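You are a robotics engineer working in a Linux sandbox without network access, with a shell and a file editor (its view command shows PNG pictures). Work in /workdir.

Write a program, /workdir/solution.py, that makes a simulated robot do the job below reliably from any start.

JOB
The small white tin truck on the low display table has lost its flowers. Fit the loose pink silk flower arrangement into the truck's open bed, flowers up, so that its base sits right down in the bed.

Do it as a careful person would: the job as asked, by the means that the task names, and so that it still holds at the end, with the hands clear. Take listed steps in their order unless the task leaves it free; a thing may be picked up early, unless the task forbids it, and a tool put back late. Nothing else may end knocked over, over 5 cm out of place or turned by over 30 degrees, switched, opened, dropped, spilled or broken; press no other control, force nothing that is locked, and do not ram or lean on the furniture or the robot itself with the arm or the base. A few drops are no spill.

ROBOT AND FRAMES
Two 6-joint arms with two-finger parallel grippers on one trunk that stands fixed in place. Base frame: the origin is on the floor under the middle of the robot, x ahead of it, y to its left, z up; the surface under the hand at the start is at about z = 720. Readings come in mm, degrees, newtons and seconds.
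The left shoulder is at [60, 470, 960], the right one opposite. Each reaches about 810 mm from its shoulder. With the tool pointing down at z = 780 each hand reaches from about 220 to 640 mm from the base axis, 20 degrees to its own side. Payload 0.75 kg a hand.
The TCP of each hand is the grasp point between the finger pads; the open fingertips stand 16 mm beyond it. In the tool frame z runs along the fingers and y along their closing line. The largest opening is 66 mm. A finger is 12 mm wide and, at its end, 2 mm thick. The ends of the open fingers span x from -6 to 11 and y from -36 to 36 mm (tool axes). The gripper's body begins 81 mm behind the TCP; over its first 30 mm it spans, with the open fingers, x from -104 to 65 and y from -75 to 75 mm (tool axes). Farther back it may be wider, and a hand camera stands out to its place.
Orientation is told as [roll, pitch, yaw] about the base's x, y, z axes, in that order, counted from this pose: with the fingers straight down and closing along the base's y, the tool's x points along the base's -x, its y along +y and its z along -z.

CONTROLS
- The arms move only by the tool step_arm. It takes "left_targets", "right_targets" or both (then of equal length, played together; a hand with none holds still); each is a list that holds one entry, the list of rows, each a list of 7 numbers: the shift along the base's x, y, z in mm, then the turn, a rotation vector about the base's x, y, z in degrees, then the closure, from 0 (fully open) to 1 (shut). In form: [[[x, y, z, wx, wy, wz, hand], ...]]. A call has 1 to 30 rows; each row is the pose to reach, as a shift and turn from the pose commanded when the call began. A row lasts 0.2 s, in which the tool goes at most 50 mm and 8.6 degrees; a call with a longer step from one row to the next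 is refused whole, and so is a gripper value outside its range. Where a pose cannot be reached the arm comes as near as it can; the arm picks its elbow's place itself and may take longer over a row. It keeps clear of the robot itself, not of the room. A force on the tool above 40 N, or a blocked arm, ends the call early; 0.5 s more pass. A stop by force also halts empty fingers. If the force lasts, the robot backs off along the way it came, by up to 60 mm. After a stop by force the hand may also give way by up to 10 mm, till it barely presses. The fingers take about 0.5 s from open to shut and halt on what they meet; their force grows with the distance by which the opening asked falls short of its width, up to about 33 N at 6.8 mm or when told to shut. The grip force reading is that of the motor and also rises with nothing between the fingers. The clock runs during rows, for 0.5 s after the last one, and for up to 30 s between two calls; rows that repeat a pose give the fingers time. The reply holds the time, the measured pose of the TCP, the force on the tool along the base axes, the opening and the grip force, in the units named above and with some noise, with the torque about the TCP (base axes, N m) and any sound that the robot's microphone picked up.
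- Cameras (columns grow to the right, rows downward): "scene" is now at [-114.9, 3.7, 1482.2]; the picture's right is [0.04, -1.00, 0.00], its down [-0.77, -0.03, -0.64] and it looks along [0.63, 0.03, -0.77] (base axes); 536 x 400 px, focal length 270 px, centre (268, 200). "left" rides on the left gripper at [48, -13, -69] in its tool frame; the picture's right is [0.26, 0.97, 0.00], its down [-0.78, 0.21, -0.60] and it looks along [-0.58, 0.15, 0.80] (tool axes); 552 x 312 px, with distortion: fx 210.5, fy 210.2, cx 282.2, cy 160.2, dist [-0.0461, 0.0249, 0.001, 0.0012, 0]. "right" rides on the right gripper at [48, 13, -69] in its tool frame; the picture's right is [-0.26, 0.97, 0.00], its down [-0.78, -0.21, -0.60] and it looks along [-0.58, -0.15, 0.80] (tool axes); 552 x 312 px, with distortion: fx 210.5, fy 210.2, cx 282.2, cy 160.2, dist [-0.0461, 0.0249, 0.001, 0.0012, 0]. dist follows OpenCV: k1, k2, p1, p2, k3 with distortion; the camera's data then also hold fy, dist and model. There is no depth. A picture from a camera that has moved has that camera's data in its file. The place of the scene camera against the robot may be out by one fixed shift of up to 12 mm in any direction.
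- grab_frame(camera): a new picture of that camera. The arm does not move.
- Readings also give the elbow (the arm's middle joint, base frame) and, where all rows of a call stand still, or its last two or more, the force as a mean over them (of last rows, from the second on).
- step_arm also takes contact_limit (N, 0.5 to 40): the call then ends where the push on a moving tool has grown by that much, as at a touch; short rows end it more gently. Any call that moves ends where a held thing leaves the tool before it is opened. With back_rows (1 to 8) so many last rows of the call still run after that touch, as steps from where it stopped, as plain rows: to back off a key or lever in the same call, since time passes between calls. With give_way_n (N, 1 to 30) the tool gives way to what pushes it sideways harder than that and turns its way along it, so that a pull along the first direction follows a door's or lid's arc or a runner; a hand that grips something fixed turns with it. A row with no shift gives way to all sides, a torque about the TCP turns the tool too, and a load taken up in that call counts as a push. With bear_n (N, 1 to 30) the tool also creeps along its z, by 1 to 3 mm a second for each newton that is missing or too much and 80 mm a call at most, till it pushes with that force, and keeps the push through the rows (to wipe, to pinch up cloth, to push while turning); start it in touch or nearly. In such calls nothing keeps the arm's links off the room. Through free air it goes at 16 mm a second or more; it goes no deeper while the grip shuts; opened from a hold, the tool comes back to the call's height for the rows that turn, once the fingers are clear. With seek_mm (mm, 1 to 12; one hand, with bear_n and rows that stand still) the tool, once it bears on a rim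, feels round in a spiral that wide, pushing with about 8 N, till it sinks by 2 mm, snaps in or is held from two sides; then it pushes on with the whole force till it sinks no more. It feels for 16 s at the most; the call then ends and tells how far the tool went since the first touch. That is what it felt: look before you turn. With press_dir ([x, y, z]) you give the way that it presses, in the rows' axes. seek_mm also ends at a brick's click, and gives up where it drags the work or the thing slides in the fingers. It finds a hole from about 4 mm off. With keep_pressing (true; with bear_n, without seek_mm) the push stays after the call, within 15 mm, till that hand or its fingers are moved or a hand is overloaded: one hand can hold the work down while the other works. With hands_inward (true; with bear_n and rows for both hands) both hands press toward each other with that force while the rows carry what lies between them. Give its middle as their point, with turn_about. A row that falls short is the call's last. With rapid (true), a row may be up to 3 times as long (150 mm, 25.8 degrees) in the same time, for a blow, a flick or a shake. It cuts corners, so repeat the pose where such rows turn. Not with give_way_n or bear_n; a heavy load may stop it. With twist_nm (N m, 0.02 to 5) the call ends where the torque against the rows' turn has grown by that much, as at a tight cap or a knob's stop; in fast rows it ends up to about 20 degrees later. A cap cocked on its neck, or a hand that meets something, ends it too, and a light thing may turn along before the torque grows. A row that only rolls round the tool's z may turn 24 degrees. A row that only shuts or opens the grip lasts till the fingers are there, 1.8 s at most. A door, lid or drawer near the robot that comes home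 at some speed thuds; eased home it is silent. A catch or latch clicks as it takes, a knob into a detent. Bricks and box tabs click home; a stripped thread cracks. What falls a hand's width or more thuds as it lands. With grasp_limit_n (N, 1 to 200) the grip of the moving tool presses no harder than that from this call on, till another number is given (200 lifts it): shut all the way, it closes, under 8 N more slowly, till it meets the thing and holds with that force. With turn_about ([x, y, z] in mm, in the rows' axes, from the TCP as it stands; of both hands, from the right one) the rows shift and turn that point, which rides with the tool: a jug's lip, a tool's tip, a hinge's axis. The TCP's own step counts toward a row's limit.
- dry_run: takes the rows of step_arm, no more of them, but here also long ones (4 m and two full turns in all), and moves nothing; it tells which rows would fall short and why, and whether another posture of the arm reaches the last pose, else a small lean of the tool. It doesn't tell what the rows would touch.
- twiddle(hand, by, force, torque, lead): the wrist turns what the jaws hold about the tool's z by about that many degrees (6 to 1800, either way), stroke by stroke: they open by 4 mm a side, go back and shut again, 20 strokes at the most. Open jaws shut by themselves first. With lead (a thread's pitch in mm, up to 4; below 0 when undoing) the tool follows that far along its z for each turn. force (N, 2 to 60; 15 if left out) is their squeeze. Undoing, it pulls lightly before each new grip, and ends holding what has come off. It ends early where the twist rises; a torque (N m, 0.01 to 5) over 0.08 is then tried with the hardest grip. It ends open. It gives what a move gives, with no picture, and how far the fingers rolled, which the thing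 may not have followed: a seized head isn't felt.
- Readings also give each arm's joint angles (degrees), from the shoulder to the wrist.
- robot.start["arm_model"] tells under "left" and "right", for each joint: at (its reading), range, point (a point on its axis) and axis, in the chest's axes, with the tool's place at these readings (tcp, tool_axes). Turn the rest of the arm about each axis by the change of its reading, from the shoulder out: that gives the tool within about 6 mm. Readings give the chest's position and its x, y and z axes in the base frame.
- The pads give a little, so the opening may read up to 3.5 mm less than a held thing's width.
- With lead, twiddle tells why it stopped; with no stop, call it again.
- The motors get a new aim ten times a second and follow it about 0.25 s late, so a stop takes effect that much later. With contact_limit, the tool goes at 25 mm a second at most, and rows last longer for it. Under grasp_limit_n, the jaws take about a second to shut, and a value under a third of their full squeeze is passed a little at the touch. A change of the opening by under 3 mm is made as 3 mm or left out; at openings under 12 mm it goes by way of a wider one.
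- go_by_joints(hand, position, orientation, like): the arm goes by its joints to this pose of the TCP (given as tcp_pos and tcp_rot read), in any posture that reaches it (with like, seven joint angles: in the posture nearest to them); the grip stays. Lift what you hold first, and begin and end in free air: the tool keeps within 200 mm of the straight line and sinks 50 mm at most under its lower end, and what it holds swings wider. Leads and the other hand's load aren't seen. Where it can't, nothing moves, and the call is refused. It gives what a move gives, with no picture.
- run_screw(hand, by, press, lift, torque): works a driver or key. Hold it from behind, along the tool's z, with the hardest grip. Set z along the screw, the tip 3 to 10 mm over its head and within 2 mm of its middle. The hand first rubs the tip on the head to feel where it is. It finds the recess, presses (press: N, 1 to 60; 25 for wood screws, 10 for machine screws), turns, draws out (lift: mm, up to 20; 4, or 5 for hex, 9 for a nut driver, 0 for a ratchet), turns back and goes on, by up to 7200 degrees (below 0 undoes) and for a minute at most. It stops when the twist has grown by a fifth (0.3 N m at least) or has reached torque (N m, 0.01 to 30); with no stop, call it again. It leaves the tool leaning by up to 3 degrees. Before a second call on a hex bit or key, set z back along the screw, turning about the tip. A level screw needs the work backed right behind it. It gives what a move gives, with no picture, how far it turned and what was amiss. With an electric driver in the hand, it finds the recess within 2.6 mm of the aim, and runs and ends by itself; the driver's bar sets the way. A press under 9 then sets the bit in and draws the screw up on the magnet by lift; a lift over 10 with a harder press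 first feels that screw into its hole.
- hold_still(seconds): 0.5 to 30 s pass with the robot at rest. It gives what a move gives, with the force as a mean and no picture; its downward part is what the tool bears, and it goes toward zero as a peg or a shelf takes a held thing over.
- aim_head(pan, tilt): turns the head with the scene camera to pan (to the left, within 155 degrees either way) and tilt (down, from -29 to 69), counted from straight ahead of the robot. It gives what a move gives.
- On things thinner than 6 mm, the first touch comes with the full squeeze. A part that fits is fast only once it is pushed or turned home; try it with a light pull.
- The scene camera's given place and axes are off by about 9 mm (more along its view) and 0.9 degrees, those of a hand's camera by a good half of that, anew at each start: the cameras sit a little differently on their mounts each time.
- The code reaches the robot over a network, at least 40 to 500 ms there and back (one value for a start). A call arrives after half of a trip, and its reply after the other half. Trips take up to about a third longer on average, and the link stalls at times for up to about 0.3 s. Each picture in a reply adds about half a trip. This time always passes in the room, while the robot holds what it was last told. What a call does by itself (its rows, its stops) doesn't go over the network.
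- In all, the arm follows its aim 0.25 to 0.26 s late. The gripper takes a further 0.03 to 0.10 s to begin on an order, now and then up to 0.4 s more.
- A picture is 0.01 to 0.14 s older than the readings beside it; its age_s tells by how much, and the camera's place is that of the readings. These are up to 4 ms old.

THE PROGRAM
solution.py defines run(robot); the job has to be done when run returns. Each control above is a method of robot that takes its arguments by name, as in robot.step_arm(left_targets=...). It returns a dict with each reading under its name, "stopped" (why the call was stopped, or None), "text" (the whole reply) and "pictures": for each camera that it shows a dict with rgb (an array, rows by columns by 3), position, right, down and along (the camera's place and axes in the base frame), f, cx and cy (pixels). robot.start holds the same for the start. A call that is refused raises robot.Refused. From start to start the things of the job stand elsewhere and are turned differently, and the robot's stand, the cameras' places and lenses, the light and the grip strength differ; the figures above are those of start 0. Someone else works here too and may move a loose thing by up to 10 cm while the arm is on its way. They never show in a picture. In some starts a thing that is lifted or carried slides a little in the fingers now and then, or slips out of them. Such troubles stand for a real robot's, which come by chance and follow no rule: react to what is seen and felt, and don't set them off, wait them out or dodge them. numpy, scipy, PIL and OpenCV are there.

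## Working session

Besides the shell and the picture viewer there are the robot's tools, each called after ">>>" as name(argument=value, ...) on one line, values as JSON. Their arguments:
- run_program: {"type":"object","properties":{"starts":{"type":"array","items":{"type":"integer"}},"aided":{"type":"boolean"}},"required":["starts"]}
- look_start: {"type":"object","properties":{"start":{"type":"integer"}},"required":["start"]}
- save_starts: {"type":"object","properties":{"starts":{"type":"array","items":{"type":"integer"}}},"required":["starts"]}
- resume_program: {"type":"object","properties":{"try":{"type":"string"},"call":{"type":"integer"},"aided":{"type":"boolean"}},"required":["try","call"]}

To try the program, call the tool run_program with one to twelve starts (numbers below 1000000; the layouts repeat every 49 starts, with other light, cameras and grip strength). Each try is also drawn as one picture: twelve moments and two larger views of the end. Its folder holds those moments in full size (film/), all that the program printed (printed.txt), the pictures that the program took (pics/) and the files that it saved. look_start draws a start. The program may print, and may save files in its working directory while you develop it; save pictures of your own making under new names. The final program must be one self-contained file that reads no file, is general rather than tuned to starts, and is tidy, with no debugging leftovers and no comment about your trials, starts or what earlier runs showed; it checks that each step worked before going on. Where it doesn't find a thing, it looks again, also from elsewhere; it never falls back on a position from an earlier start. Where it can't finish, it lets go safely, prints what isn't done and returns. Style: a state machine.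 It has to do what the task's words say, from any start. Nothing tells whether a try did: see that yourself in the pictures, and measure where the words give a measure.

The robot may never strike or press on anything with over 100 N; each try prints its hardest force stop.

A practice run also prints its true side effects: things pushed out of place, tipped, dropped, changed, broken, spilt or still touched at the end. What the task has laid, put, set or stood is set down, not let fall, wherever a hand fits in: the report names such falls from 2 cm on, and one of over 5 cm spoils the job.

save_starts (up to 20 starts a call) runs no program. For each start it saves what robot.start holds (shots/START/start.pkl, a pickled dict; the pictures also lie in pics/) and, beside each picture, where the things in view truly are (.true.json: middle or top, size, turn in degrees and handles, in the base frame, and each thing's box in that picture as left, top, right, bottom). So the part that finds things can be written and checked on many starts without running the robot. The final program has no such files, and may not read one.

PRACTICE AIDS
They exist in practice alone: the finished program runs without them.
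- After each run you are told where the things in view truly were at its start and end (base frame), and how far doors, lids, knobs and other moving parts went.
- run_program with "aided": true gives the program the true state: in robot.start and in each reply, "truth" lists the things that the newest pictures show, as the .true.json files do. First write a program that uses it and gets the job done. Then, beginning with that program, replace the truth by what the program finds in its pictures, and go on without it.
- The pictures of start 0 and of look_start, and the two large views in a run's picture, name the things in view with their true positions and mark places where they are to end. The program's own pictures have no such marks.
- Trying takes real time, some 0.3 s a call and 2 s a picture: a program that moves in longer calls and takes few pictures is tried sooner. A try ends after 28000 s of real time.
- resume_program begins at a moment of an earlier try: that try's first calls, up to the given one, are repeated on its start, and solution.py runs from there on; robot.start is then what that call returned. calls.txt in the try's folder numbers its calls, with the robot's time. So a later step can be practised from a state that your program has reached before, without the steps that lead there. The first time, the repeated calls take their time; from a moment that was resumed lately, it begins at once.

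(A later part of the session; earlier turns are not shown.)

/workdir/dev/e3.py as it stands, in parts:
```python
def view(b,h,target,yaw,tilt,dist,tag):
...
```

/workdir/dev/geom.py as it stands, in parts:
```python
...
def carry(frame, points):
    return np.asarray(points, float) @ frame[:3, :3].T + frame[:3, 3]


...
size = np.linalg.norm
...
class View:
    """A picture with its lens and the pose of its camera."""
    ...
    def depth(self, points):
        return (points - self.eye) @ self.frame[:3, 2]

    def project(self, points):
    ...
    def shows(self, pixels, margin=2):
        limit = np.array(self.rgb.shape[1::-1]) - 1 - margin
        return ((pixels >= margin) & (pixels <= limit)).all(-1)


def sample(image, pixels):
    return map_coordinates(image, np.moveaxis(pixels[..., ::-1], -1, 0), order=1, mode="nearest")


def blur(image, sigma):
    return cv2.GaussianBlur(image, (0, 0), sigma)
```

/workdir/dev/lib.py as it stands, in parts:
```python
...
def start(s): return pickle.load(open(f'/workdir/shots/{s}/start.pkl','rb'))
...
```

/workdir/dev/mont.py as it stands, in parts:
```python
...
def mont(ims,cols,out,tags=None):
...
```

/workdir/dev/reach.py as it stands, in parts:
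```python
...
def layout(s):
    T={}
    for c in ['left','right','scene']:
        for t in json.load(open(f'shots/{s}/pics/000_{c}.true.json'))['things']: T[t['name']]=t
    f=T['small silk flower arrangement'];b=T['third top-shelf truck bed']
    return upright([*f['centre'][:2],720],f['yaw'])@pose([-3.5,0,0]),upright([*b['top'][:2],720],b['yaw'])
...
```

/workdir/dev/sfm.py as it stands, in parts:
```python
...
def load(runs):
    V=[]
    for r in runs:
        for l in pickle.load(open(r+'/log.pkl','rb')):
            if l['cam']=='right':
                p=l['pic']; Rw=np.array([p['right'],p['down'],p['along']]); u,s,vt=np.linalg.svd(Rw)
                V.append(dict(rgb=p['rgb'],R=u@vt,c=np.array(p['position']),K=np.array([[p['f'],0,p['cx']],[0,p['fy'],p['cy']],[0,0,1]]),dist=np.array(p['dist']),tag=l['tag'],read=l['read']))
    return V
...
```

```bash
cd /workdir; cat dev/fing.py; echo ------; cat dev/arm0.py; echo ------; cat dev/e8.py; echo ------; cat dev/lib.py dev/views.py dev/reach.py dev/mont.py dev/common.py; echo -----; cat /tmp/t.py; ls runs
```

```text
# ---------------------------------------------------------------- the fingers in the hand's picture

# Outline of an open finger's end in the tool frame; the other finger is its mirror image in y.
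FINGER = np.array([[13.6, 41.4, -5.0], [10.7, 32.2, 12.2], [0.9, 31.9, 11.7], [-5.2, 33.6, -5.0]])


def outline(corners, count=10):
    """Points along a chain of corners, and the chain's direction at each."""
    along = np.linspace(0.15, 0.85, count)[:, None]
    points = [a + along * (b - a) for a, b in zip(corners[:-1], corners[1:])]
    return np.concatenate(points), np.repeat(unit(np.diff(corners, axis=0)), count, axis=0)


def across(view, points, tangents):
    """The pixels of points on lines, and the unit step across each line in the picture."""
    pixels = view.project(points)
    way = unit(view.project(points + tangents) - pixels)
    return pixels, np.stack([way[..., 1], -way[..., 0]], -1)


def snap_to_steps(image, pixels, normals, reach):
    """The strongest rise of brightness along each normal: its pixel and its height."""
    steps = np.arange(-reach - 1.5, reach + 1.51, 0.25)
    profile = sample(image, pixels[:, None] + steps[:, None] * normals[:, None])
    rise, steps = profile[:, 6:] - profile[:, :-6], steps[3:-3]
    top = rise.max(1, keepdims=True)
    weight = np.maximum(rise - 0.6 * top, 0) * (np.abs(steps - steps[rise.argmax(1), None]) < 1.6) + 1e-9
    return pixels + normals * ((weight * steps).sum(1) / weight.sum(1))[:, None], top[:, 0]


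def calibrate_mount(picture, mount):
    """The camera's pose in the tool frame, from the open fingers' outline, and the share of it that is seen."""
    view = View(picture, mount)
    sides = outline(FINGER[::-1]), outline(FINGER * [1, -1, 1])
    points, tangents = (np.concatenate(part) for part in zip(*sides))
    shifts = np.array(list(itertools.product(np.arange(-18, 18.1, 1.2), repeat=3)))
    pixels, normals = across(view, points + shifts[:, None], tangents)
    contrast = sample(view.log_grey, pixels + 2 * normals) - sample(view.log_grey, pixels - 2 * normals)
    tool = pose(shifts[np.clip(contrast, -0.3, 0.6).sum(1).argmax()])
    for reach in (3, 2):
        pixels, normals = across(view, carry(tool, points), tangents)
        found, rise = snap_to_steps(view.rgb.mean(2), pixels, normals, reach)
        clear = rise > 10
        misfit = lambda f: ((view.project(carry(f, points)) - found) * normals).sum(1)[clear]
        tool = adjust(tool, np.zeros(3), misfit, [5, 5, 5, 0.1, 0.1, 0.1], 0.5)
    return inverse(tool) @ mount, np.sum(np.abs(misfit(tool)) < 1) / len(points)
------

import pickle
DOWN = np.diag([-1.0, 1.0, -1.0])
np.set_printoptions(precision=1,suppress=True,linewidth=200)
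def tool_pose(p,az,lean,roll=0):
    return pose(p,(0,0,az))@pose(turn=(0,-lean,0))@pose(turn=DOWN)@pose(turn=(0,0,roll))
class Bot:
    def __init__(s,robot):
        s.r=robot; s.last=robot.start; s.grip={'left':0.,'right':0.}; s.log=[]; s.mount={}; s.truth=robot.start.get('truth')
        for h in s.grip:
            if h in robot.start['pictures']:
                p=robot.start['pictures'][h]; s.mount[h],q=calibrate_mount(p,inverse(s.T(h))@View(p).frame)
    def T(s,h): return pose(s.last[h+'_tcp_pos'],Rotation.from_euler('xyz',s.last[h+'_tcp_rot'],degrees=True).as_matrix()@DOWN)
    def rel(s,h,d,w=(0,0,0),step=35,turn=7,hold=1,**kw):
        d=np.array(d,float);w=np.array(w,float)
        n=int(max(1,np.ceil(size(d)/step),np.ceil(size(w)/turn)))
        parts=int(np.ceil(n/27)); n=int(np.ceil(n/parts)); d=d/parts; w=w/parts
        for _ in range(parts):
            rows=[[*map(float,d*k/n),*map(float,w*k/n),s.grip[h]] for k in list(range(1,n+1))+[n]*hold]
            s.last=s.r.step_arm(**{h+'_targets':[rows]},**kw)
            if s.last['stopped']: print('STOP',s.last['stopped']); break
        s.truth=s.last.get('truth')
    def err(s,h,G): T=s.T(h); return G[:3,3]-T[:3,3],turn_between(T,G)
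    def goto(s,h,G,**kw): s.rel(h,*s.err(h,G),**kw)
    def settle(s,h,G,n=4,tol=1.,say=False,**kw):
        for k in range(n):
            s.goto(h,G,**kw); d,w=s.err(h,G)
            if say: print('   ',d,w)
            if size(d)<tol and size(w)<1: break
    def snap(s,cam,tag=''):
        r=s.r.grab_frame(camera=cam); p=r['pictures'][cam]; s.truth=r.get('truth')
        v=View(p,s.T(cam)@s.mount[cam] if cam!='scene' else None)
        s.log.append(dict(tag=tag,cam=cam,pic=p,frame=v.frame,truth=r.get('truth'),read={k:v for k,v in s.last.items() if k not in('pictures','text','arm_model','truth')}))
        return v
    def save(s): pickle.dump(s.log,open('log.pkl','wb'))
    def tr(s,name):
        for t in s.truth or []:
            if name in t['name']: return t
    def say(s,h,tag=''):
        l=s.last; f=s.tr('flower arr') or {}
        print(tag,'gap',l[h+'_finger_gap'],l[h+'_grip_force'],'z',l[h+'_tcp_pos'][2],f.get('centre'),f.get('yaw'),f.get('tilt'))
def track(b,h,F,full=False,say=True):
    v=b.snap(h); s=0
    if not full: F2,s=fit_blossoms(v,dots_near(v,carry(F,FLOWER_MIDDLE)),F,(8,6,4,3,2,1.5))
    if s<5:
        F3,s3=locate_flowers(v,carry(F,FLOWER_MIDDLE),110)
        if s3>s+1: F2,s=F3,s3
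    if s<4: print('nofit',s); return F
    if say: print('fit',round(s,1),F2[:3,3],round(yaw_of(F2),1),round(tilt_of(F2),1))
    return F2
def aim(b,h,target,az,elev,dist,row=75):
    m=b.mount[h]; ray=m[:3,:3]@unit(np.array([0,(row-160)/210,1.]))
    best=least_squares(lambda x:tool_pose([0,0,0],*x)[:3,:3]@ray-tool_pose([0,0,0],az,90-elev)[:3,2],[az,90-elev-15]).x
    T=tool_pose([0,0,0],*best); T[:3,3]=np.array(target)-dist*T[:3,:3]@ray-T[:3,:3]@m[:3,3]; return T
def level(F,about):
    C=Rotation.align_vectors([[0,0,1]],[F[:3,2]])[0].as_matrix()
    return pose(about,C)@pose(-about)@F
def goal(F,L,G): return pose((L@G)[:3,3],(F@G)[:3,:3])
------
def wrap(a): return (a+180)%360-180
def run(robot):
    b=Bot(robot); h='right'
    def tr():
        f=b.tr('flower arr'); return upright([*f['centre'][:2],720],f['yaw'])
    def rel():
        f=b.tr('flower arr'); T=b.T(h); return f"gap {b.last[h+'_finger_gap']} rel {(np.array(f['centre'])-T[:3,3])@T[:3,:3]} yaw {wrap(f['yaw']-yaw_of(T@pose(turn=DOWN))):.0f} tilt {f['tilt']} z {f['centre'][2]}" if f else 'unseen'
    F=tr(); q1=np.degrees(np.arctan2(F[1,3]+470,F[0,3]-60))
    az=min((-23,157),key=lambda a:abs(wrap(yaw_of(F)+a-q1))); print('az',az)
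    for rep in range(2):
        b.goto(h,aim(b,h,carry(F,FLOWER_MIDDLE),yaw_of(F)+az,76,200,80)); F=track(b,h,F,True,say=False); L=level(F,b.T(h)[:3,3])
        G=tool_pose([-39,2,116],az,0)@pose([-5,0,-12]); b.grip[h]=0
        for up in (60,35):
            b.settle(h,goal(F,L,shifted(G,[0,0,up])),n=2); F=track(b,h,F,say=False); L=level(F,b.T(h)[:3,3])
        b.grip[h]=.55
        b.settle(h,goal(F,L,shifted(G,[0,0,25])),n=2)
        b.settle(h,goal(F,L,G),n=2,step=5,contact_limit=14)
        b.snap(h,'at'); print('at',(inverse(L)@b.T(h)@pose([5,0,12]))[:3,3],rel())
        b.grip[h]=1; b.rel(h,(0,0,0),hold=4); b.snap(h,'closed'); print(' closed',rel())
        T=b.T(h); b.rel(h,(0,0,60),step=10); b.snap(h,'lift'); print(' lift',rel())
        for k in range(2):
            for s in (1,-1): b.rel(h,(0,0,0),(0,0,50*s),turn=5); b.rel(h,(-30*s,-20*s,20*s),step=10)
            b.snap(h,'shaken'); print(' shaken',rel())
            if b.last[h+'_finger_gap']<2: break
        if b.last[h+'_finger_gap']>2: b.settle(h,T,n=1,step=8)
        b.grip[h]=.55; b.rel(h,(0,0,0),hold=4); b.rel(h,(0,0,80),step=15); b.grip[h]=0; b.snap(h,'end'); F=tr()
    b.save()
------
from reach import *
for f in ('flow','fing','edge','truck'): exec(open(f'/workdir/dev/{f}.py').read())
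import time
def start(s): return pickle.load(open(f'/workdir/shots/{s}/start.pkl','rb'))
def readT(r,h): return pose(r[h+'_tcp_pos'],Rot.from_euler('xyz',r[h+'_tcp_rot'],degrees=True).as_matrix()@DOWN)
def draw(v,E,F,s=2,half=(130,85),mid=(70,0,65),flip=True):
    i,px,nm=E.seen(v,F); fo,ok=snap(v,E.kinds[i],px,nm,1.5)
    c=v.project(carry(F,mid)); o=np.round(c-half).astype(int)
    im=cv2.warpAffine(v.rgb,np.array([[s,0,-o[0]*s],[0,s,-o[1]*s]],float),(2*half[0]*s,2*half[1]*s),flags=cv2.INTER_CUBIC).clip(0,255).astype(np.uint8)
    for p,f,k in zip(px,fo,ok):
        cv2.circle(im,tuple(((p-o)*s*16).astype(int).tolist()),16,(0,160,0) if k and size(f-p)<.6 else (255,0,0),-1,16,4)
    return im[::-1,::-1].copy() if flip else im
from common import *
from geom import *
V,M,mask=pickle.load(open('dev/match.pkl','rb'))
Rs,cs,X,ci,pi,n=pickle.load(open('dev/ba_obj.pkl','rb'))
def mkview(i):
    K=V[i]['K']; return View(dict(rgb=V[i]['rgb'],f=K[0,0],fy=K[1,1],cx=K[0,2],cy=K[1,2],dist=V[i]['dist']),pose(cs[i],Rs[i].T))
def virtual(v,centre,half,px,up=(0,0,1)):
    z=unit(centre-v.eye); x=np.cross(z,up); x=unit(x); y=np.cross(z,x)
    g=np.linspace(-half,half,px); P=centre+g[None,:,None]*x+g[:,None,None]*y
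    m=v.project(P).astype(np.float32)
    return cv2.remap(v.rgb,m[...,0],m[...,1],cv2.INTER_CUBIC).clip(0,255).astype(np.uint8)
from common import *
from geom import *
import json
DOWN = np.diag([-1.0, 1.0, -1.0])
def tool_pose(p,az,lean,roll=0):
    return pose(p,(0,0,az))@pose(turn=(0,-lean,0))@pose(turn=DOWN)@pose(turn=(0,0,roll))
def ik(h,T):
    m=np.diag([1,-1. if h=='left' else 1,1]); R=m@T[:3,:3]@m; w=m@T[:3,3]-199.7*R[:,2]-[60,-470,960]
    L1,L2=305.9,300; d=size(w)
    if d>L1+L2-.1: return None,d
    q1=np.degrees(np.arctan2(w[1],w[0])); g=np.degrees(np.arccos((L1*L1+L2*L2-d*d)/2/L1/L2)); e=np.degrees(np.arcsin(w[2]/d)+np.arccos((L1*L1+d*d-L2*L2)/2/L1/d))
    q2=78.77-e; q4=191.23-g
    M=Rot.from_euler('ZY',[q1,q2+q4-90],degrees=True).as_matrix().T@R@Rot.from_euler('y',-90,degrees=True).as_matrix()
    return np.r_[q1,q2,q4,Rot.from_matrix(M).as_euler('XYX',degrees=True)],d
def layout(s):
    T={}
    for c in ['left','right','scene']:
        for t in json.load(open(f'shots/{s}/pics/000_{c}.true.json'))['things']: T[t['name']]=t
    f=T['small silk flower arrangement'];b=T['third top-shelf truck bed']
    return upright([*f['centre'][:2],720],f['yaw'])@pose([-3.5,0,0]),upright([*b['top'][:2],720],b['yaw'])
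if __name__=='__main__':
  for s in range(49):
    F,B=layout(s); best=[]
    for h in ['right','left']:
      for lean in range(0,61,5):
        for az in range(-180,180,10):
            G=tool_pose([18,-10,141],az,lean); ok=True; mg=1e9;Q=[]
            for T in (B@pose([0,0,105])@G,F@G,F@pose([0,0,105])@G):
                q,d=ik(h,T)
                if d>588 or q[2]>165 or not 15<q[4]<118 or abs(q[5])>163 or abs(q[3])>163 or q[1]>65: ok=False;break
                Q.append(q)
            if ok: best.append((lean,h,az,Q))
    if best:
        l=min(b[0] for b in best); print(s,round(yaw_of(F)),B[:2,3],'lean',l,[(b[1][0],b[2]) for b in best if b[0]==l],'pick q',[b for b in best if b[0]==l][0][3][1].round(0))
    else: print(s,round(yaw_of(F)),B[:2,3],'none')
import sys,pickle,numpy as np,cv2
def mont(ims,cols,out,tags=None):
    h=max(i.shape[0] for i in ims);w=max(i.shape[1] for i in ims)
    rows=(len(ims)+cols-1)//cols
    W=np.zeros((rows*h,cols*w,3),np.uint8)
    for k,i in enumerate(ims):
        i=np.ascontiguousarray(i)
        if i.ndim==2: i=np.dstack([i]*3)
        if tags: cv2.putText(i,str(tags[k]),(4,16),0,0.55,(0,255,255),2)
        W[k//cols*h:k//cols*h+i.shape[0],k%cols*w:k%cols*w+i.shape[1]]=i
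    cv2.imwrite(out,W[:,:,::-1])
if __name__=='__main__':
    L=pickle.load(open(sys.argv[1]+'/log.pkl','rb'))
    idx=[i for i,l in enumerate(L) if l['cam']!='scene']
    if len(sys.argv)>2: idx=eval(sys.argv[2])
    mont([L[i]['pic']['rgb'][::-1,::-1].copy() for i in idx],int(sys.argv[3]) if len(sys.argv)>3 else 4,'/tmp/a.png',[f"{i} {L[i]['tag']}" for i in idx])
import sys,pickle,numpy as np,cv2
sys.path.insert(0,'/workdir/dev')
from scipy.spatial.transform import Rotation as Rot
from scipy.optimize import least_squares
from scipy.ndimage import map_coordinates,gaussian_filter
from mont import mont
np.set_printoptions(precision=2,suppress=True,linewidth=200)
def Rz(a): return Rot.from_euler('z',a,degrees=True).as_matrix()
def proj(v,R,c,X):
    Y=(np.atleast_2d(X)-c)@R.T; x=Y[:,0]/Y[:,2]; y=Y[:,1]/Y[:,2]; k1,k2,p1,p2,k3=v['dist']; r2=x*x+y*y; f=1+k1*r2+k2*r2*r2
    K=v['K']
    return np.c_[(x*f+2*p1*x*y+p2*(r2+2*x*x))*K[0,0]+K[0,2],(y*f+p1*(r2+2*y*y)+2*p2*x*y)*K[1,1]+K[1,2]]
-----
import sys; sys.path.insert(0,'dev')
from lib import *
from views import mkview,virtual
def block_chains(p):
    hx,hy,z0,cx,cy,ox,oy=p; out=[]
    for k in range(4):
        R=upright([0,0,0],90*k); d,w=(hx,hy) if k%2==0 else (hy,hx); cd,cw=(cx,cy) if k%2==0 else (cy,cx)
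        f=carry(R,(1,0,0)); o=np.array([ox,oy,0])
        out+=[(STEP,f,(0,0,-1),carry(R,[(d,w-6,z0),(d,6-w,z0)])+o),(STEP,f,carry(R,(0,-1,0)),carry(R,[(cd,-cw,5),(cd,-cw,37)])+o),(STEP,f,carry(R,(0,1,0)),carry(R,[(cd,cw,37),(cd,cw,5)])+o)]
    return out
Vs=[mkview(i) for i in range(46,93)]; p=np.array([52.5,35.5,0,51.6,34.6,0,0]); I=np.eye(4)
for r in (3,2,1.5,1.5):
    E=Edges(block_chains(p),4.01); D=[Edges(block_chains(p+.001*w),4.01).points-E.points for w in np.eye(7)]; A=[];e=[]
    for v in Vs:
        i,px,nm=E.seen(v,I); fo,ok=snap(v,E.kinds[i],px,nm,r); ok&=sample(v.grey,fo-2*nm)<.6*sample(v.grey,fo+2*nm); i,fo,nm=i[ok],fo[ok],nm[ok]
        f=lambda X:((v.project(X[i])-fo)*nm).sum(1); e.append(f(E.points)); A.append(np.array([f(E.points+d)-e[-1] for d in D]).T/.001)
    A=np.vstack(A);e=np.concatenate(e);w=1/(.25+e*e); p=p-np.linalg.solve(A.T*w@A+np.eye(7),A.T*w@e); print(p,len(e),np.median(abs(e)))
mont([draw(Vs[i-46],E,I,2,(95,75),(0,0,55)) for i in (47,52,58,64,69,71,73,76,80,86,88,92)],4,'/tmp/a.png')
002_start1
005_start4
006_start4
007_start4
008_start4
009_start4
010_start4
011_start4
012_start4
013_start4
014_start1
014_start2
014_start3
014_start4
014_start5
014_start7
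015_start1
015_start2
015_start4
015_start9
016_start4
016_start9
017_start4
017_start9
```

View /tmp/a.png

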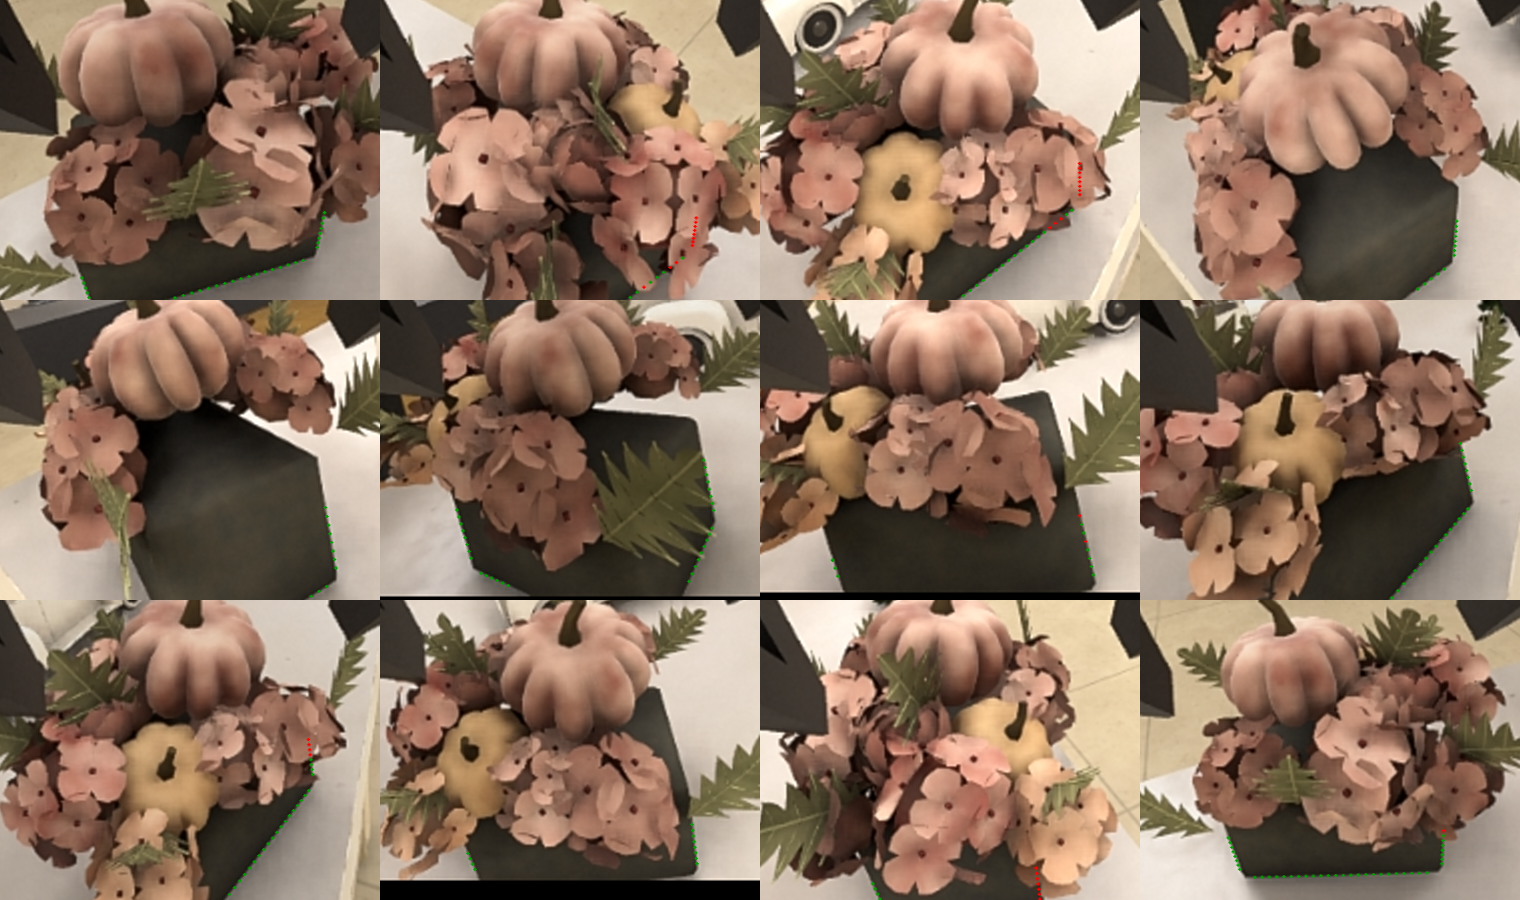

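View /workdir/start0/pics/000_scene.png

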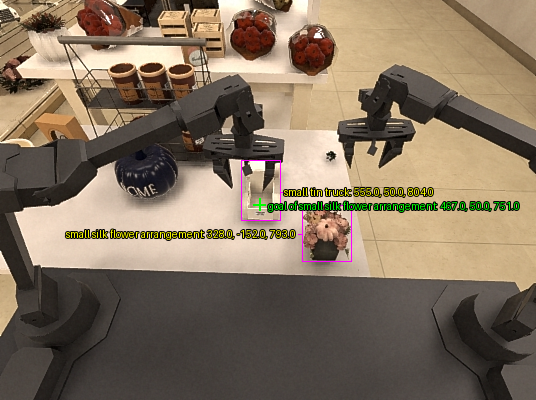

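```bash
cd /workdir; python3 - <<'E'
import json,pickle
j=json.load(open('shots/0/pics/000_scene.true.json'))
print(j.keys())
for t in j['things']: print(t)
s=pickle.load(open('shots/0/start.pkl','rb')); print([k for k in s]); print({k:(v if k!='rgb' else None) for k,v in s['pictures']['scene'].items()})
E
ls runs/015_start9 runs/016_start9; cat runs/015_start9/calls.txt | head -8; grep -il "fell\|drop" runs/*/*.txt | head
```

```text
dict_keys(['time_s', 'things'])
{'name': 'small silk flower arrangement', 'centre': [328.0, -152.0, 793.0], 'size': [183.0, 140.0, 146.0], 'yaw': -180.0, 'tilt': 0, 'foot_top_z': [720.0, 866.0], 'box': [302, 205, 351, 261]}
{'name': 'third top-shelf truck bed', 'top': [467.0, 50.0, 751.0], 'size': [113.0, 79.0], 'yaw': 0.0}
{'name': 'third top-shelf truck rear wheels', 'centre': [458.0, 50.0, 747.0], 'moves': 'turns', 'axis': [0.0, 1.0, 0.0], 'pivot': [458.0, 50.0, 747.0], 'now': 0.0, 'shut_open': [0.0, 360.0]}
{'name': 'small tin truck', 'centre': [555.0, 50.0, 804.0], 'size': [296.0, 127.0, 122.0], 'yaw': 0.0, 'tilt': 0, 'foot_top_z': [743.0, 866.0], 'box': [241, 160, 280, 220]}
['stopped', 'text', 'time_s', 'left_tcp_pos', 'left_tcp_rot', 'left_ft_force', 'left_moment', 'left_finger_gap', 'left_grip_force', 'left_joint angles', 'left_elbow', 'right_tcp_pos', 'right_tcp_rot', 'right_ft_force', 'right_moment', 'right_finger_gap', 'right_grip_force', 'right_joint angles', 'right_elbow', 'chest position', 'chest axes', 'head pan, tilt', 'pictures', 'arm_model']
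{'position': array([-114.9,    3.7, 1482.2]), 'right': array([ 0.0398, -0.9992,  0.    ]), 'down': array([-0.7716, -0.0307, -0.6354]), 'along': array([ 0.6349,  0.0253, -0.7722]), 'f': 270.0, 'cx': 268.0, 'cy': 200.0, 'age_s': 0.017, 'rgb': None}
runs/015_start9:
calls.txt
film
film.png
fr.pkl
pics
printed.txt
solution.py

runs/016_start9:
calls.txt
film
film.png
pics
printed.txt
solution.py
1 6.7 s step_arm
2 7.9 s step_arm
3 9.0 s step_arm
4 10.6 s step_arm
5 11.9 s step_arm
6 12.8 s step_arm
7 14.0 s step_arm
8 15.0 s step_arm
```

```bash
cd /workdir; python3 dev/reach.py | cut -c1-150; python3 - <<'E'
import sys; sys.path.insert(0,'dev')
from lib import *
ims=[start(s)['pictures']['scene']['rgb'] for s in (47,1,3,9,12,20)]
mont([i.copy() for i in ims],3,'/tmp/a.png',(47,1,3,9,12,20))
E
```

```text
0 -180 [467.  50.] lean 45 [('r', 10)] pick q [  42.   45.   69.   23.  104. -150.]
1 159 [417.  50.] lean 25 [('r', 30), ('r', 40)] pick q [  40.   28.   92.   13.   81. -154.]
2 4 [517. 100.] lean 45 [('l', -90), ('l', -80), ('l', -70), ('l', -60), ('l', -50)] pick q [ 59.  55.  51.  33.  37. -47.]
3 -166 [467.  50.] lean 35 [('r', 70)] pick q [ 59.  29.  95. -14.  88. 160.]
4 -19 [467.  50.] lean 35 [('r', 30), ('r', 70)] pick q [ 41.  13. 123. -53.  21.  77.]
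5 -101 [467. 100.] lean 35 [('l', 30)] pick q [ 57.  50.  56.  12.  40. -20.]
6 -66 [517.  50.] lean 45 [('r', 30), ('r', 40), ('r', 50), ('r', 60)] pick q [ 49.  41.  79. -50.  67. 109.]
7 -54 [517.   0.] lean 35 [('r', 20), ('r', 30), ('r', 40), ('r', 50), ('r', 60)] pick q [ 48.  17. 116. -46.  52. 113.]
8 -91 [417.  50.] lean 25 [('r', 30), ('r', 40), ('r', 50), ('r', 60), ('r', 70)] pick q [ 56.  28.  93. -23.  72. 126.]
9 21 [517.  50.] lean 45 [('r', 40), ('r', 50), ('r', 60)] pick q [ 29.  25. 109.  75.  23. -97.]
10 -144 [467.   0.] lean 25 [('r', 40), ('r', 50), ('r', 60), ('r', 70), ('r', 80)] pick q [ 53.  26.  97. -10.  80. 161.]
11 -72 [467. 100.] lean 15 [('l', -20), ('l', -10), ('l', 0), ('l', 10), ('l', 20)] pick q [ 66.  46.  57.   7.  63. -29.]
12 108 [467. 100.] lean 45 [('r', 40), ('r', 50), ('r', 60)] pick q [  33.   41.   78.   40.   85. -127.]
13 -92 [467.  50.] lean 35 [('r', 30), ('r', 40), ('r', 50), ('r', 60), ('r', 70)] pick q [ 67.  21. 109. -28.  75. 142.]
14 -158 [467.   0.] lean 25 [('r', 40), ('r', 50), ('r', 60), ('r', 70), ('r', 80)] pick q [ 42.  33.  84.  -8.  87. 162.]
15 -151 [417.  50.] lean 25 [('r', 40), ('r', 50), ('r', 60), ('r', 70)] pick q [ 50.  36.  79.  -8.  89. 163.]
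16 20 [467. 100.] lean 30 [('l', -100), ('l', -90), ('l', -80), ('l', -70)] pick q [ 63.  49.  57.  12.  46. -23.]
17 173 [517.   0.] none
18 -82 [417.  50.] lean 25 [('r', 30), ('r', 40), ('r', 50), ('r', 60), ('r', 70)] pick q [ 58.  25.  98. -25.  68. 122.]
19 -128 [517. 100.] lean 35 [('l', 20)] pick q [ 55.  51.  55.  33.  57. -67.]
20 40 [467. 100.] lean 35 [('l', -120), ('l', -110), ('l', -100)] pick q [ 65.  52.  53.  13.  42. -22.]
21 -20 [467.  50.] lean 35 [('r', 30), ('r', 40), ('r', 50), ('r', 60), ('r', 70)] pick q [ 43.  26. 101. -40.  29.  64.]
22 -9 [467.  50.] lean 35 [('r', 30), ('r', 40), ('r', 70)] pick q [ 49.  19. 112. -44.  23.  66.]
23 24 [467. 100.] lean 25 [('l', -100), ('l', -90), ('l', -80), ('l', -70), ('l', -60)] pick q [ 58.  48.  57.   9.  52. -22.]
24 -66 [517.  50.] lean 45 [('r', 30), ('r', 40), ('r', 50), ('r', 60)] pick q [ 55.  29. 100. -52.  64. 121.]
25 -31 [417.  50.] lean 25 [('r', 30), ('r', 40), ('r', 50), ('r', 60), ('r', 70)] pick q [ 49.  12. 119. -33.  37.  75.]
26 163 [467.   0.] lean 25 [('r', 20), ('r', 80)] pick q [  27.   37.   77.   10.   89. -158.]
27 15 [467. 100.] lean 35 [('l', -100), ('l', -90), ('l', -80), ('l', -70), ('l', -60)] pick q [ 60.  50.  56.  20.  43. -36.]
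28 -163 [417.  50.] lean 25 [('r', 70)] pick q [ 59.  27.  95. -12.  81. 156.]
29 91 [467. 100.] lean 25 [('l', -110)] pick q [ 68.  46.  60. -22.  59.  58.]
30 -39 [467.  50.] lean 35 [('r', 30), ('r', 40), ('r', 50), ('r', 60), ('r', 70)] pick q [ 47.  28.  97. -44.  43.  86.]
31 112 [467.  50.] lean 35 [('r', 30), ('r', 40), ('r', 50), ('r', 60)] pick q [  31.   37.   80.   33.   79. -123.]
32 36 [517. 100.] lean 40 [('l', -100), ('l', -90), ('l', -80)] pick q [ 53.  51.  55.  13.  34. -19.]
33 154 [467.  50.] lean 35 [('r', 30), ('r', 40), ('r', 50)] pick q [  44.   35.   84.   22.   89. -146.]
34 71 [467.   0.] lean 25 [('r', 20), ('r', 30), ('r', 40), ('r', 50), ('r', 60), ('r', 70), ('r', 80)] pick q [ 29.  10. 123.  35.  40. -87.]
35 45 [417.   0.] lean 15 [('r', 20), ('r', 30), ('r', 40), ('r', 50), ('r', 60), ('r', 70), ('r', 80)] pick q [ 32.  11. 118.  13.  39. -42.]
36 97 [467.  50.] lean 35 [('r', 30), ('r', 40), ('r', 50), ('r', 60), ('r', 70)] pick q [  23.   34.   87.   36.   73. -119.]
37 158 [467.  50.] lean 35 [('r', 30)] pick q [  37.   44.   67.   17.  100. -152.]
38 26 [467.  50.] lean 35 [('r', 30), ('r', 40), ('r', 50), ('r', 60), ('r', 70)] pick q [ 28.  16. 118.  49.  21. -70.]
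39 -78 [467.  50.] lean 35 [('r', 30), ('r', 40), ('r', 50), ('r', 60), ('r', 70)] pick q [ 50.  34.  87. -37.  69. 114.]
40 137 [517.  50.] lean 45 [('r', 30)] pick q [  34.   51.   58.   32.  103. -135.]
41 157 [467.  50.] lean 35 [('r', 30), ('r', 40)] pick q [  35.   39.   77.   15.   96. -155.]
42 -145 [467.  50.] lean 35 [('r', 70)] pick q [ 51.  50.  56. -28.  96. 128.]
43 109 [517.  50.] lean 50 [('r', 20)] pick q [  18.   57.   50.   46.   94. -116.]
44 -104 [467.   0.] lean 25 [('r', 20), ('r', 30), ('r', 40), ('r', 50), ('r', 60), ('r', 70), ('r', 80)] pick q [ 51.  16. 114. -18.  70. 145.]
45 -148 [467.  50.] lean 35 [('r', 50), ('r', 60), ('r', 70)] pick q [ 61.  38.  79. -12.  96. 162.]
46 11 [517. 100.] lean 55 [('r', 40), ('r', 50), ('r', 60)] pick q [  29.   22.  122.  131.   24. -147.]
47 51 [260. 401.] lean 0 [('l', -180), ('l', -170), ('l', -160), ('l', -150), ('l', -140), ('l', -130), ('l', -120), ('l', -110), ('l', -100), ('l', -
48 58 [517.  50.] lean 45 [('r', 30), ('r', 40), ('r', 50), ('r', 60)] pick q [  23.   36.   87.   56.   50. -100.]
```

View /tmp/a.png

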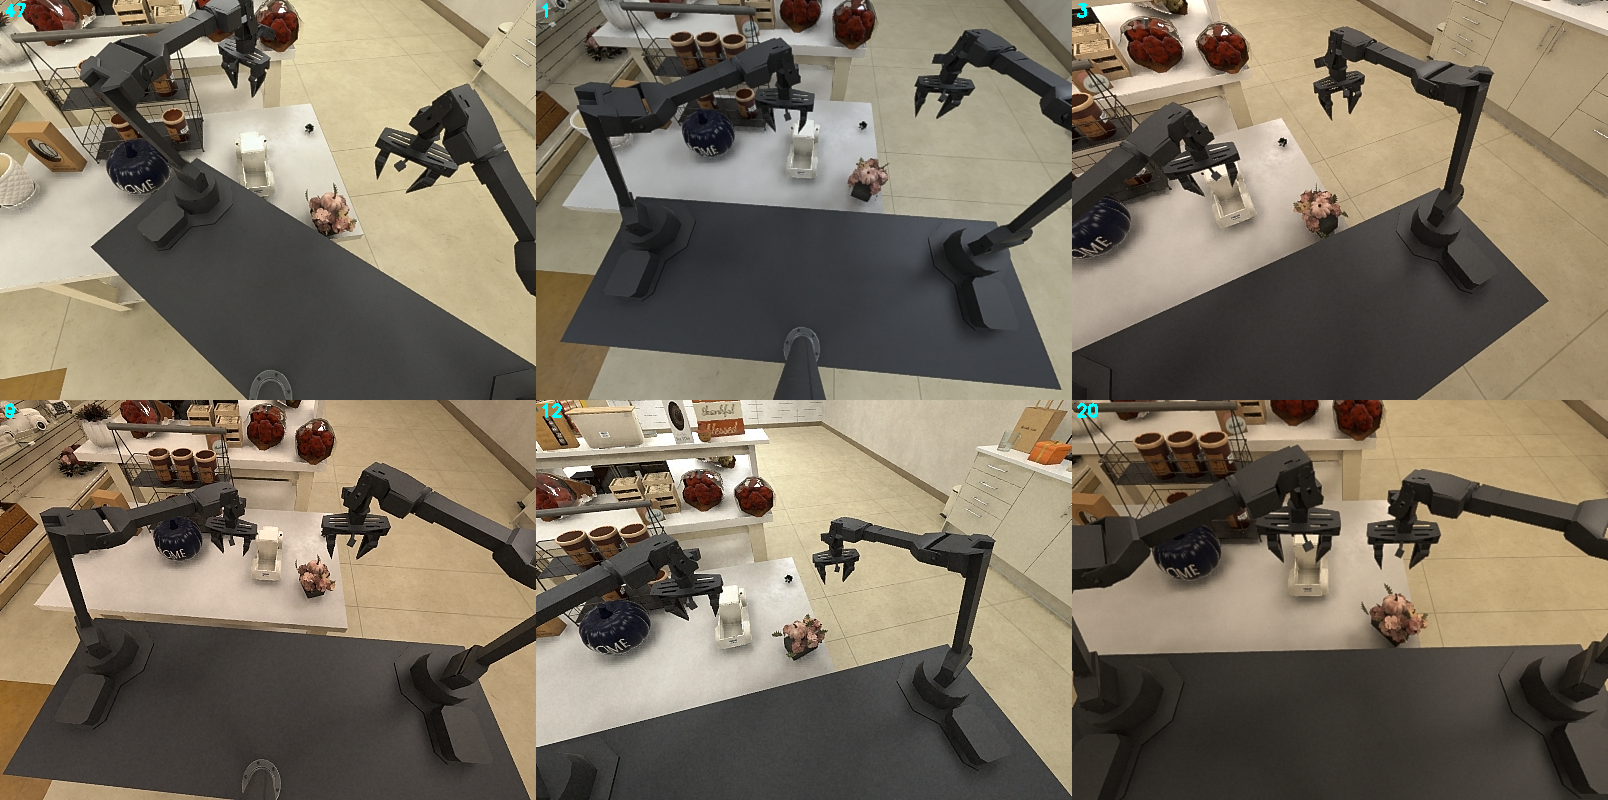

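```bash
cd /workdir; cat > /tmp/p.py <<'E'
import sys; sys.path.insert(0,'dev')
from lib import *
A=[];b=[];eyes=[]
for s in range(49):
    v=View(start(s)['pictures']['scene'])
    xs=np.arange(120,260,.5); ys=np.linspace(-200,200,41)
    P=np.stack(np.broadcast_arrays(xs[:,None],ys[None],870.),-1)
    g=np.median(sample(v.log_grey,v.project(P)),1); d=g[4:]-g[:-4]; x=xs[2:-2][d.argmax()]
    k=(x-v.eye[0])/(870-v.eye[2]); A.append([1,-k]); b.append(v.eye[0]-k*v.eye[2]); eyes.append([*v.eye,x])
A=np.array(A);b=np.array(b); r=least_squares(lambda p:A@p-b,[170,870],loss='cauchy',f_scale=8); print(r.x,np.median(abs(r.fun)),np.sqrt(np.diag(np.linalg.inv(A.T@A)))*12)
e=np.array(eyes); print(e.min(0),e.max(0),np.median(e,0))
E
python3 /tmp/p.py
```

```text
[  19.45 1175.19] 6.318780443908395 [28.5  60.54]
[-141.2  -40.9 1461.5  141.5] [-103.2   50.2 1500.7  196.5] [-121.8  -15.9 1477.3  163. ]
```

```bash
cd /workdir; cat > /tmp/p.py <<'E'
import sys; sys.path.insert(0,'dev')
from lib import *
def pinkness(view):
    white = np.median(view.rgb[view.grey >= np.percentile(view.grey, 85)], axis=0)
    red, green, blue = np.moveaxis(np.log(blur(view.rgb, 0.8) / white + 0.05), -1, 0)
    return ((red - green > 0.13) & (red - green < 0.55) & (green - blue < 0.7 * (red - green)) & (red > -1.6)).astype(np.float32)
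def search_flowers(view, table):
    places = np.moveaxis(np.mgrid[150:750:6, -750:750:6, :1], 0, -1)[:, :, 0] + [0, 0, table + 90]
    pixels = view.project(places)
    pink = sample(pinkness(view), pixels) * view.shows(pixels) * (view.depth(places) > 30)
    density = blur(pink, 6) * (size(places[..., :2], axis=2) < 750)
    best=places.reshape(-1, 3)[density.argmax()]
    return best, density.max(), density[size(places-best,axis=2)>150].max()
ims=[]
for s in range(49):
    v=View(start(s)['pictures']['scene']); F,B=layout(s)
    p,d,d2=search_flowers(v,720); print(s,(p-carry(F,FLOWER_MIDDLE))[:2].round(),round(float(d),2),round(float(d2),2),end=' | ' if s%4!=3 else '\n')
E
python3 /tmp/p.py
```

```text
0 [-14.  -4.] 0.65 0.12 | 1 [-14.  11.] 0.7 0.18 | 2 [20. 28.] 0.69 0.02 | 3 [5. 4.] 0.68 0.08
4 [35.  4.] 0.64 0.03 | 5 [-23.   2.] 0.63 0.03 | 6 [16.  4.] 0.57 0.02 | 7 [ 14. -16.] 0.61 0.03
8 [ -0. -21.] 0.62 0.02 | 9 [-7. 35.] 0.72 0.01 | 10 [-20.   3.] 0.63 0.03 | 11 [ 29. -14.] 0.63 0.02
12 [-32.   9.] 0.7 0.01 | 13 [-6. -6.] 0.57 0.02 | 14 [-21. -18.] 0.66 0.03 | 15 [  7. -29.] 0.63 0.03
16 [-12.   7.] 0.71 0.02 | 17 [-22.   5.] 0.72 0.02 | 18 [10. -4.] 0.59 0.2 | 19 [ 13. -28.] 0.68 0.05
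20 [ 6. -4.] 0.75 0.04 | 21 [-3. -4.] 0.64 0.08 | 22 [-8. 18.] 0.68 0.14 | 23 [-16.  36.] 0.72 0.01
24 [-2. 11.] 0.58 0.03 | 25 [ 10. -12.] 0.61 0.29 | 26 [2. 7.] 0.69 0.04 | 27 [-2. 29.] 0.69 0.02
28 [-15. -18.] 0.64 0.09 | 29 [-13.  15.] 0.71 0.01 | 30 [22.  3.] 0.6 0.03 | 31 [-13.  15.] 0.69 0.01
32 [22. 17.] 0.72 0.01 | 33 [-3. -5.] 0.7 0.02 | 34 [-20.  -2.] 0.71 0.15 | 35 [-17.  18.] 0.71 0.24
36 [4. 6.] 0.72 0.01 | 37 [-27.   4.] 0.71 0.11 | 38 [-14.  14.] 0.76 0.02 | 39 [ 15. -23.] 0.61 0.03
40 [-13.  -0.] 0.71 0.05 | 41 [  4. -22.] 0.69 0.03 | 42 [ 2. -5.] 0.67 0.03 | 43 [-26.  22.] 0.74 0.01
44 [-17. -19.] 0.59 0.07 | 45 [ -8. -11.] 0.68 0.04 | 46 [-1. 23.] 0.7 0.02 | 47 [-7. 18.] 0.7 0.05
48 [-12.  11.] 0.74 0.01 | 
```

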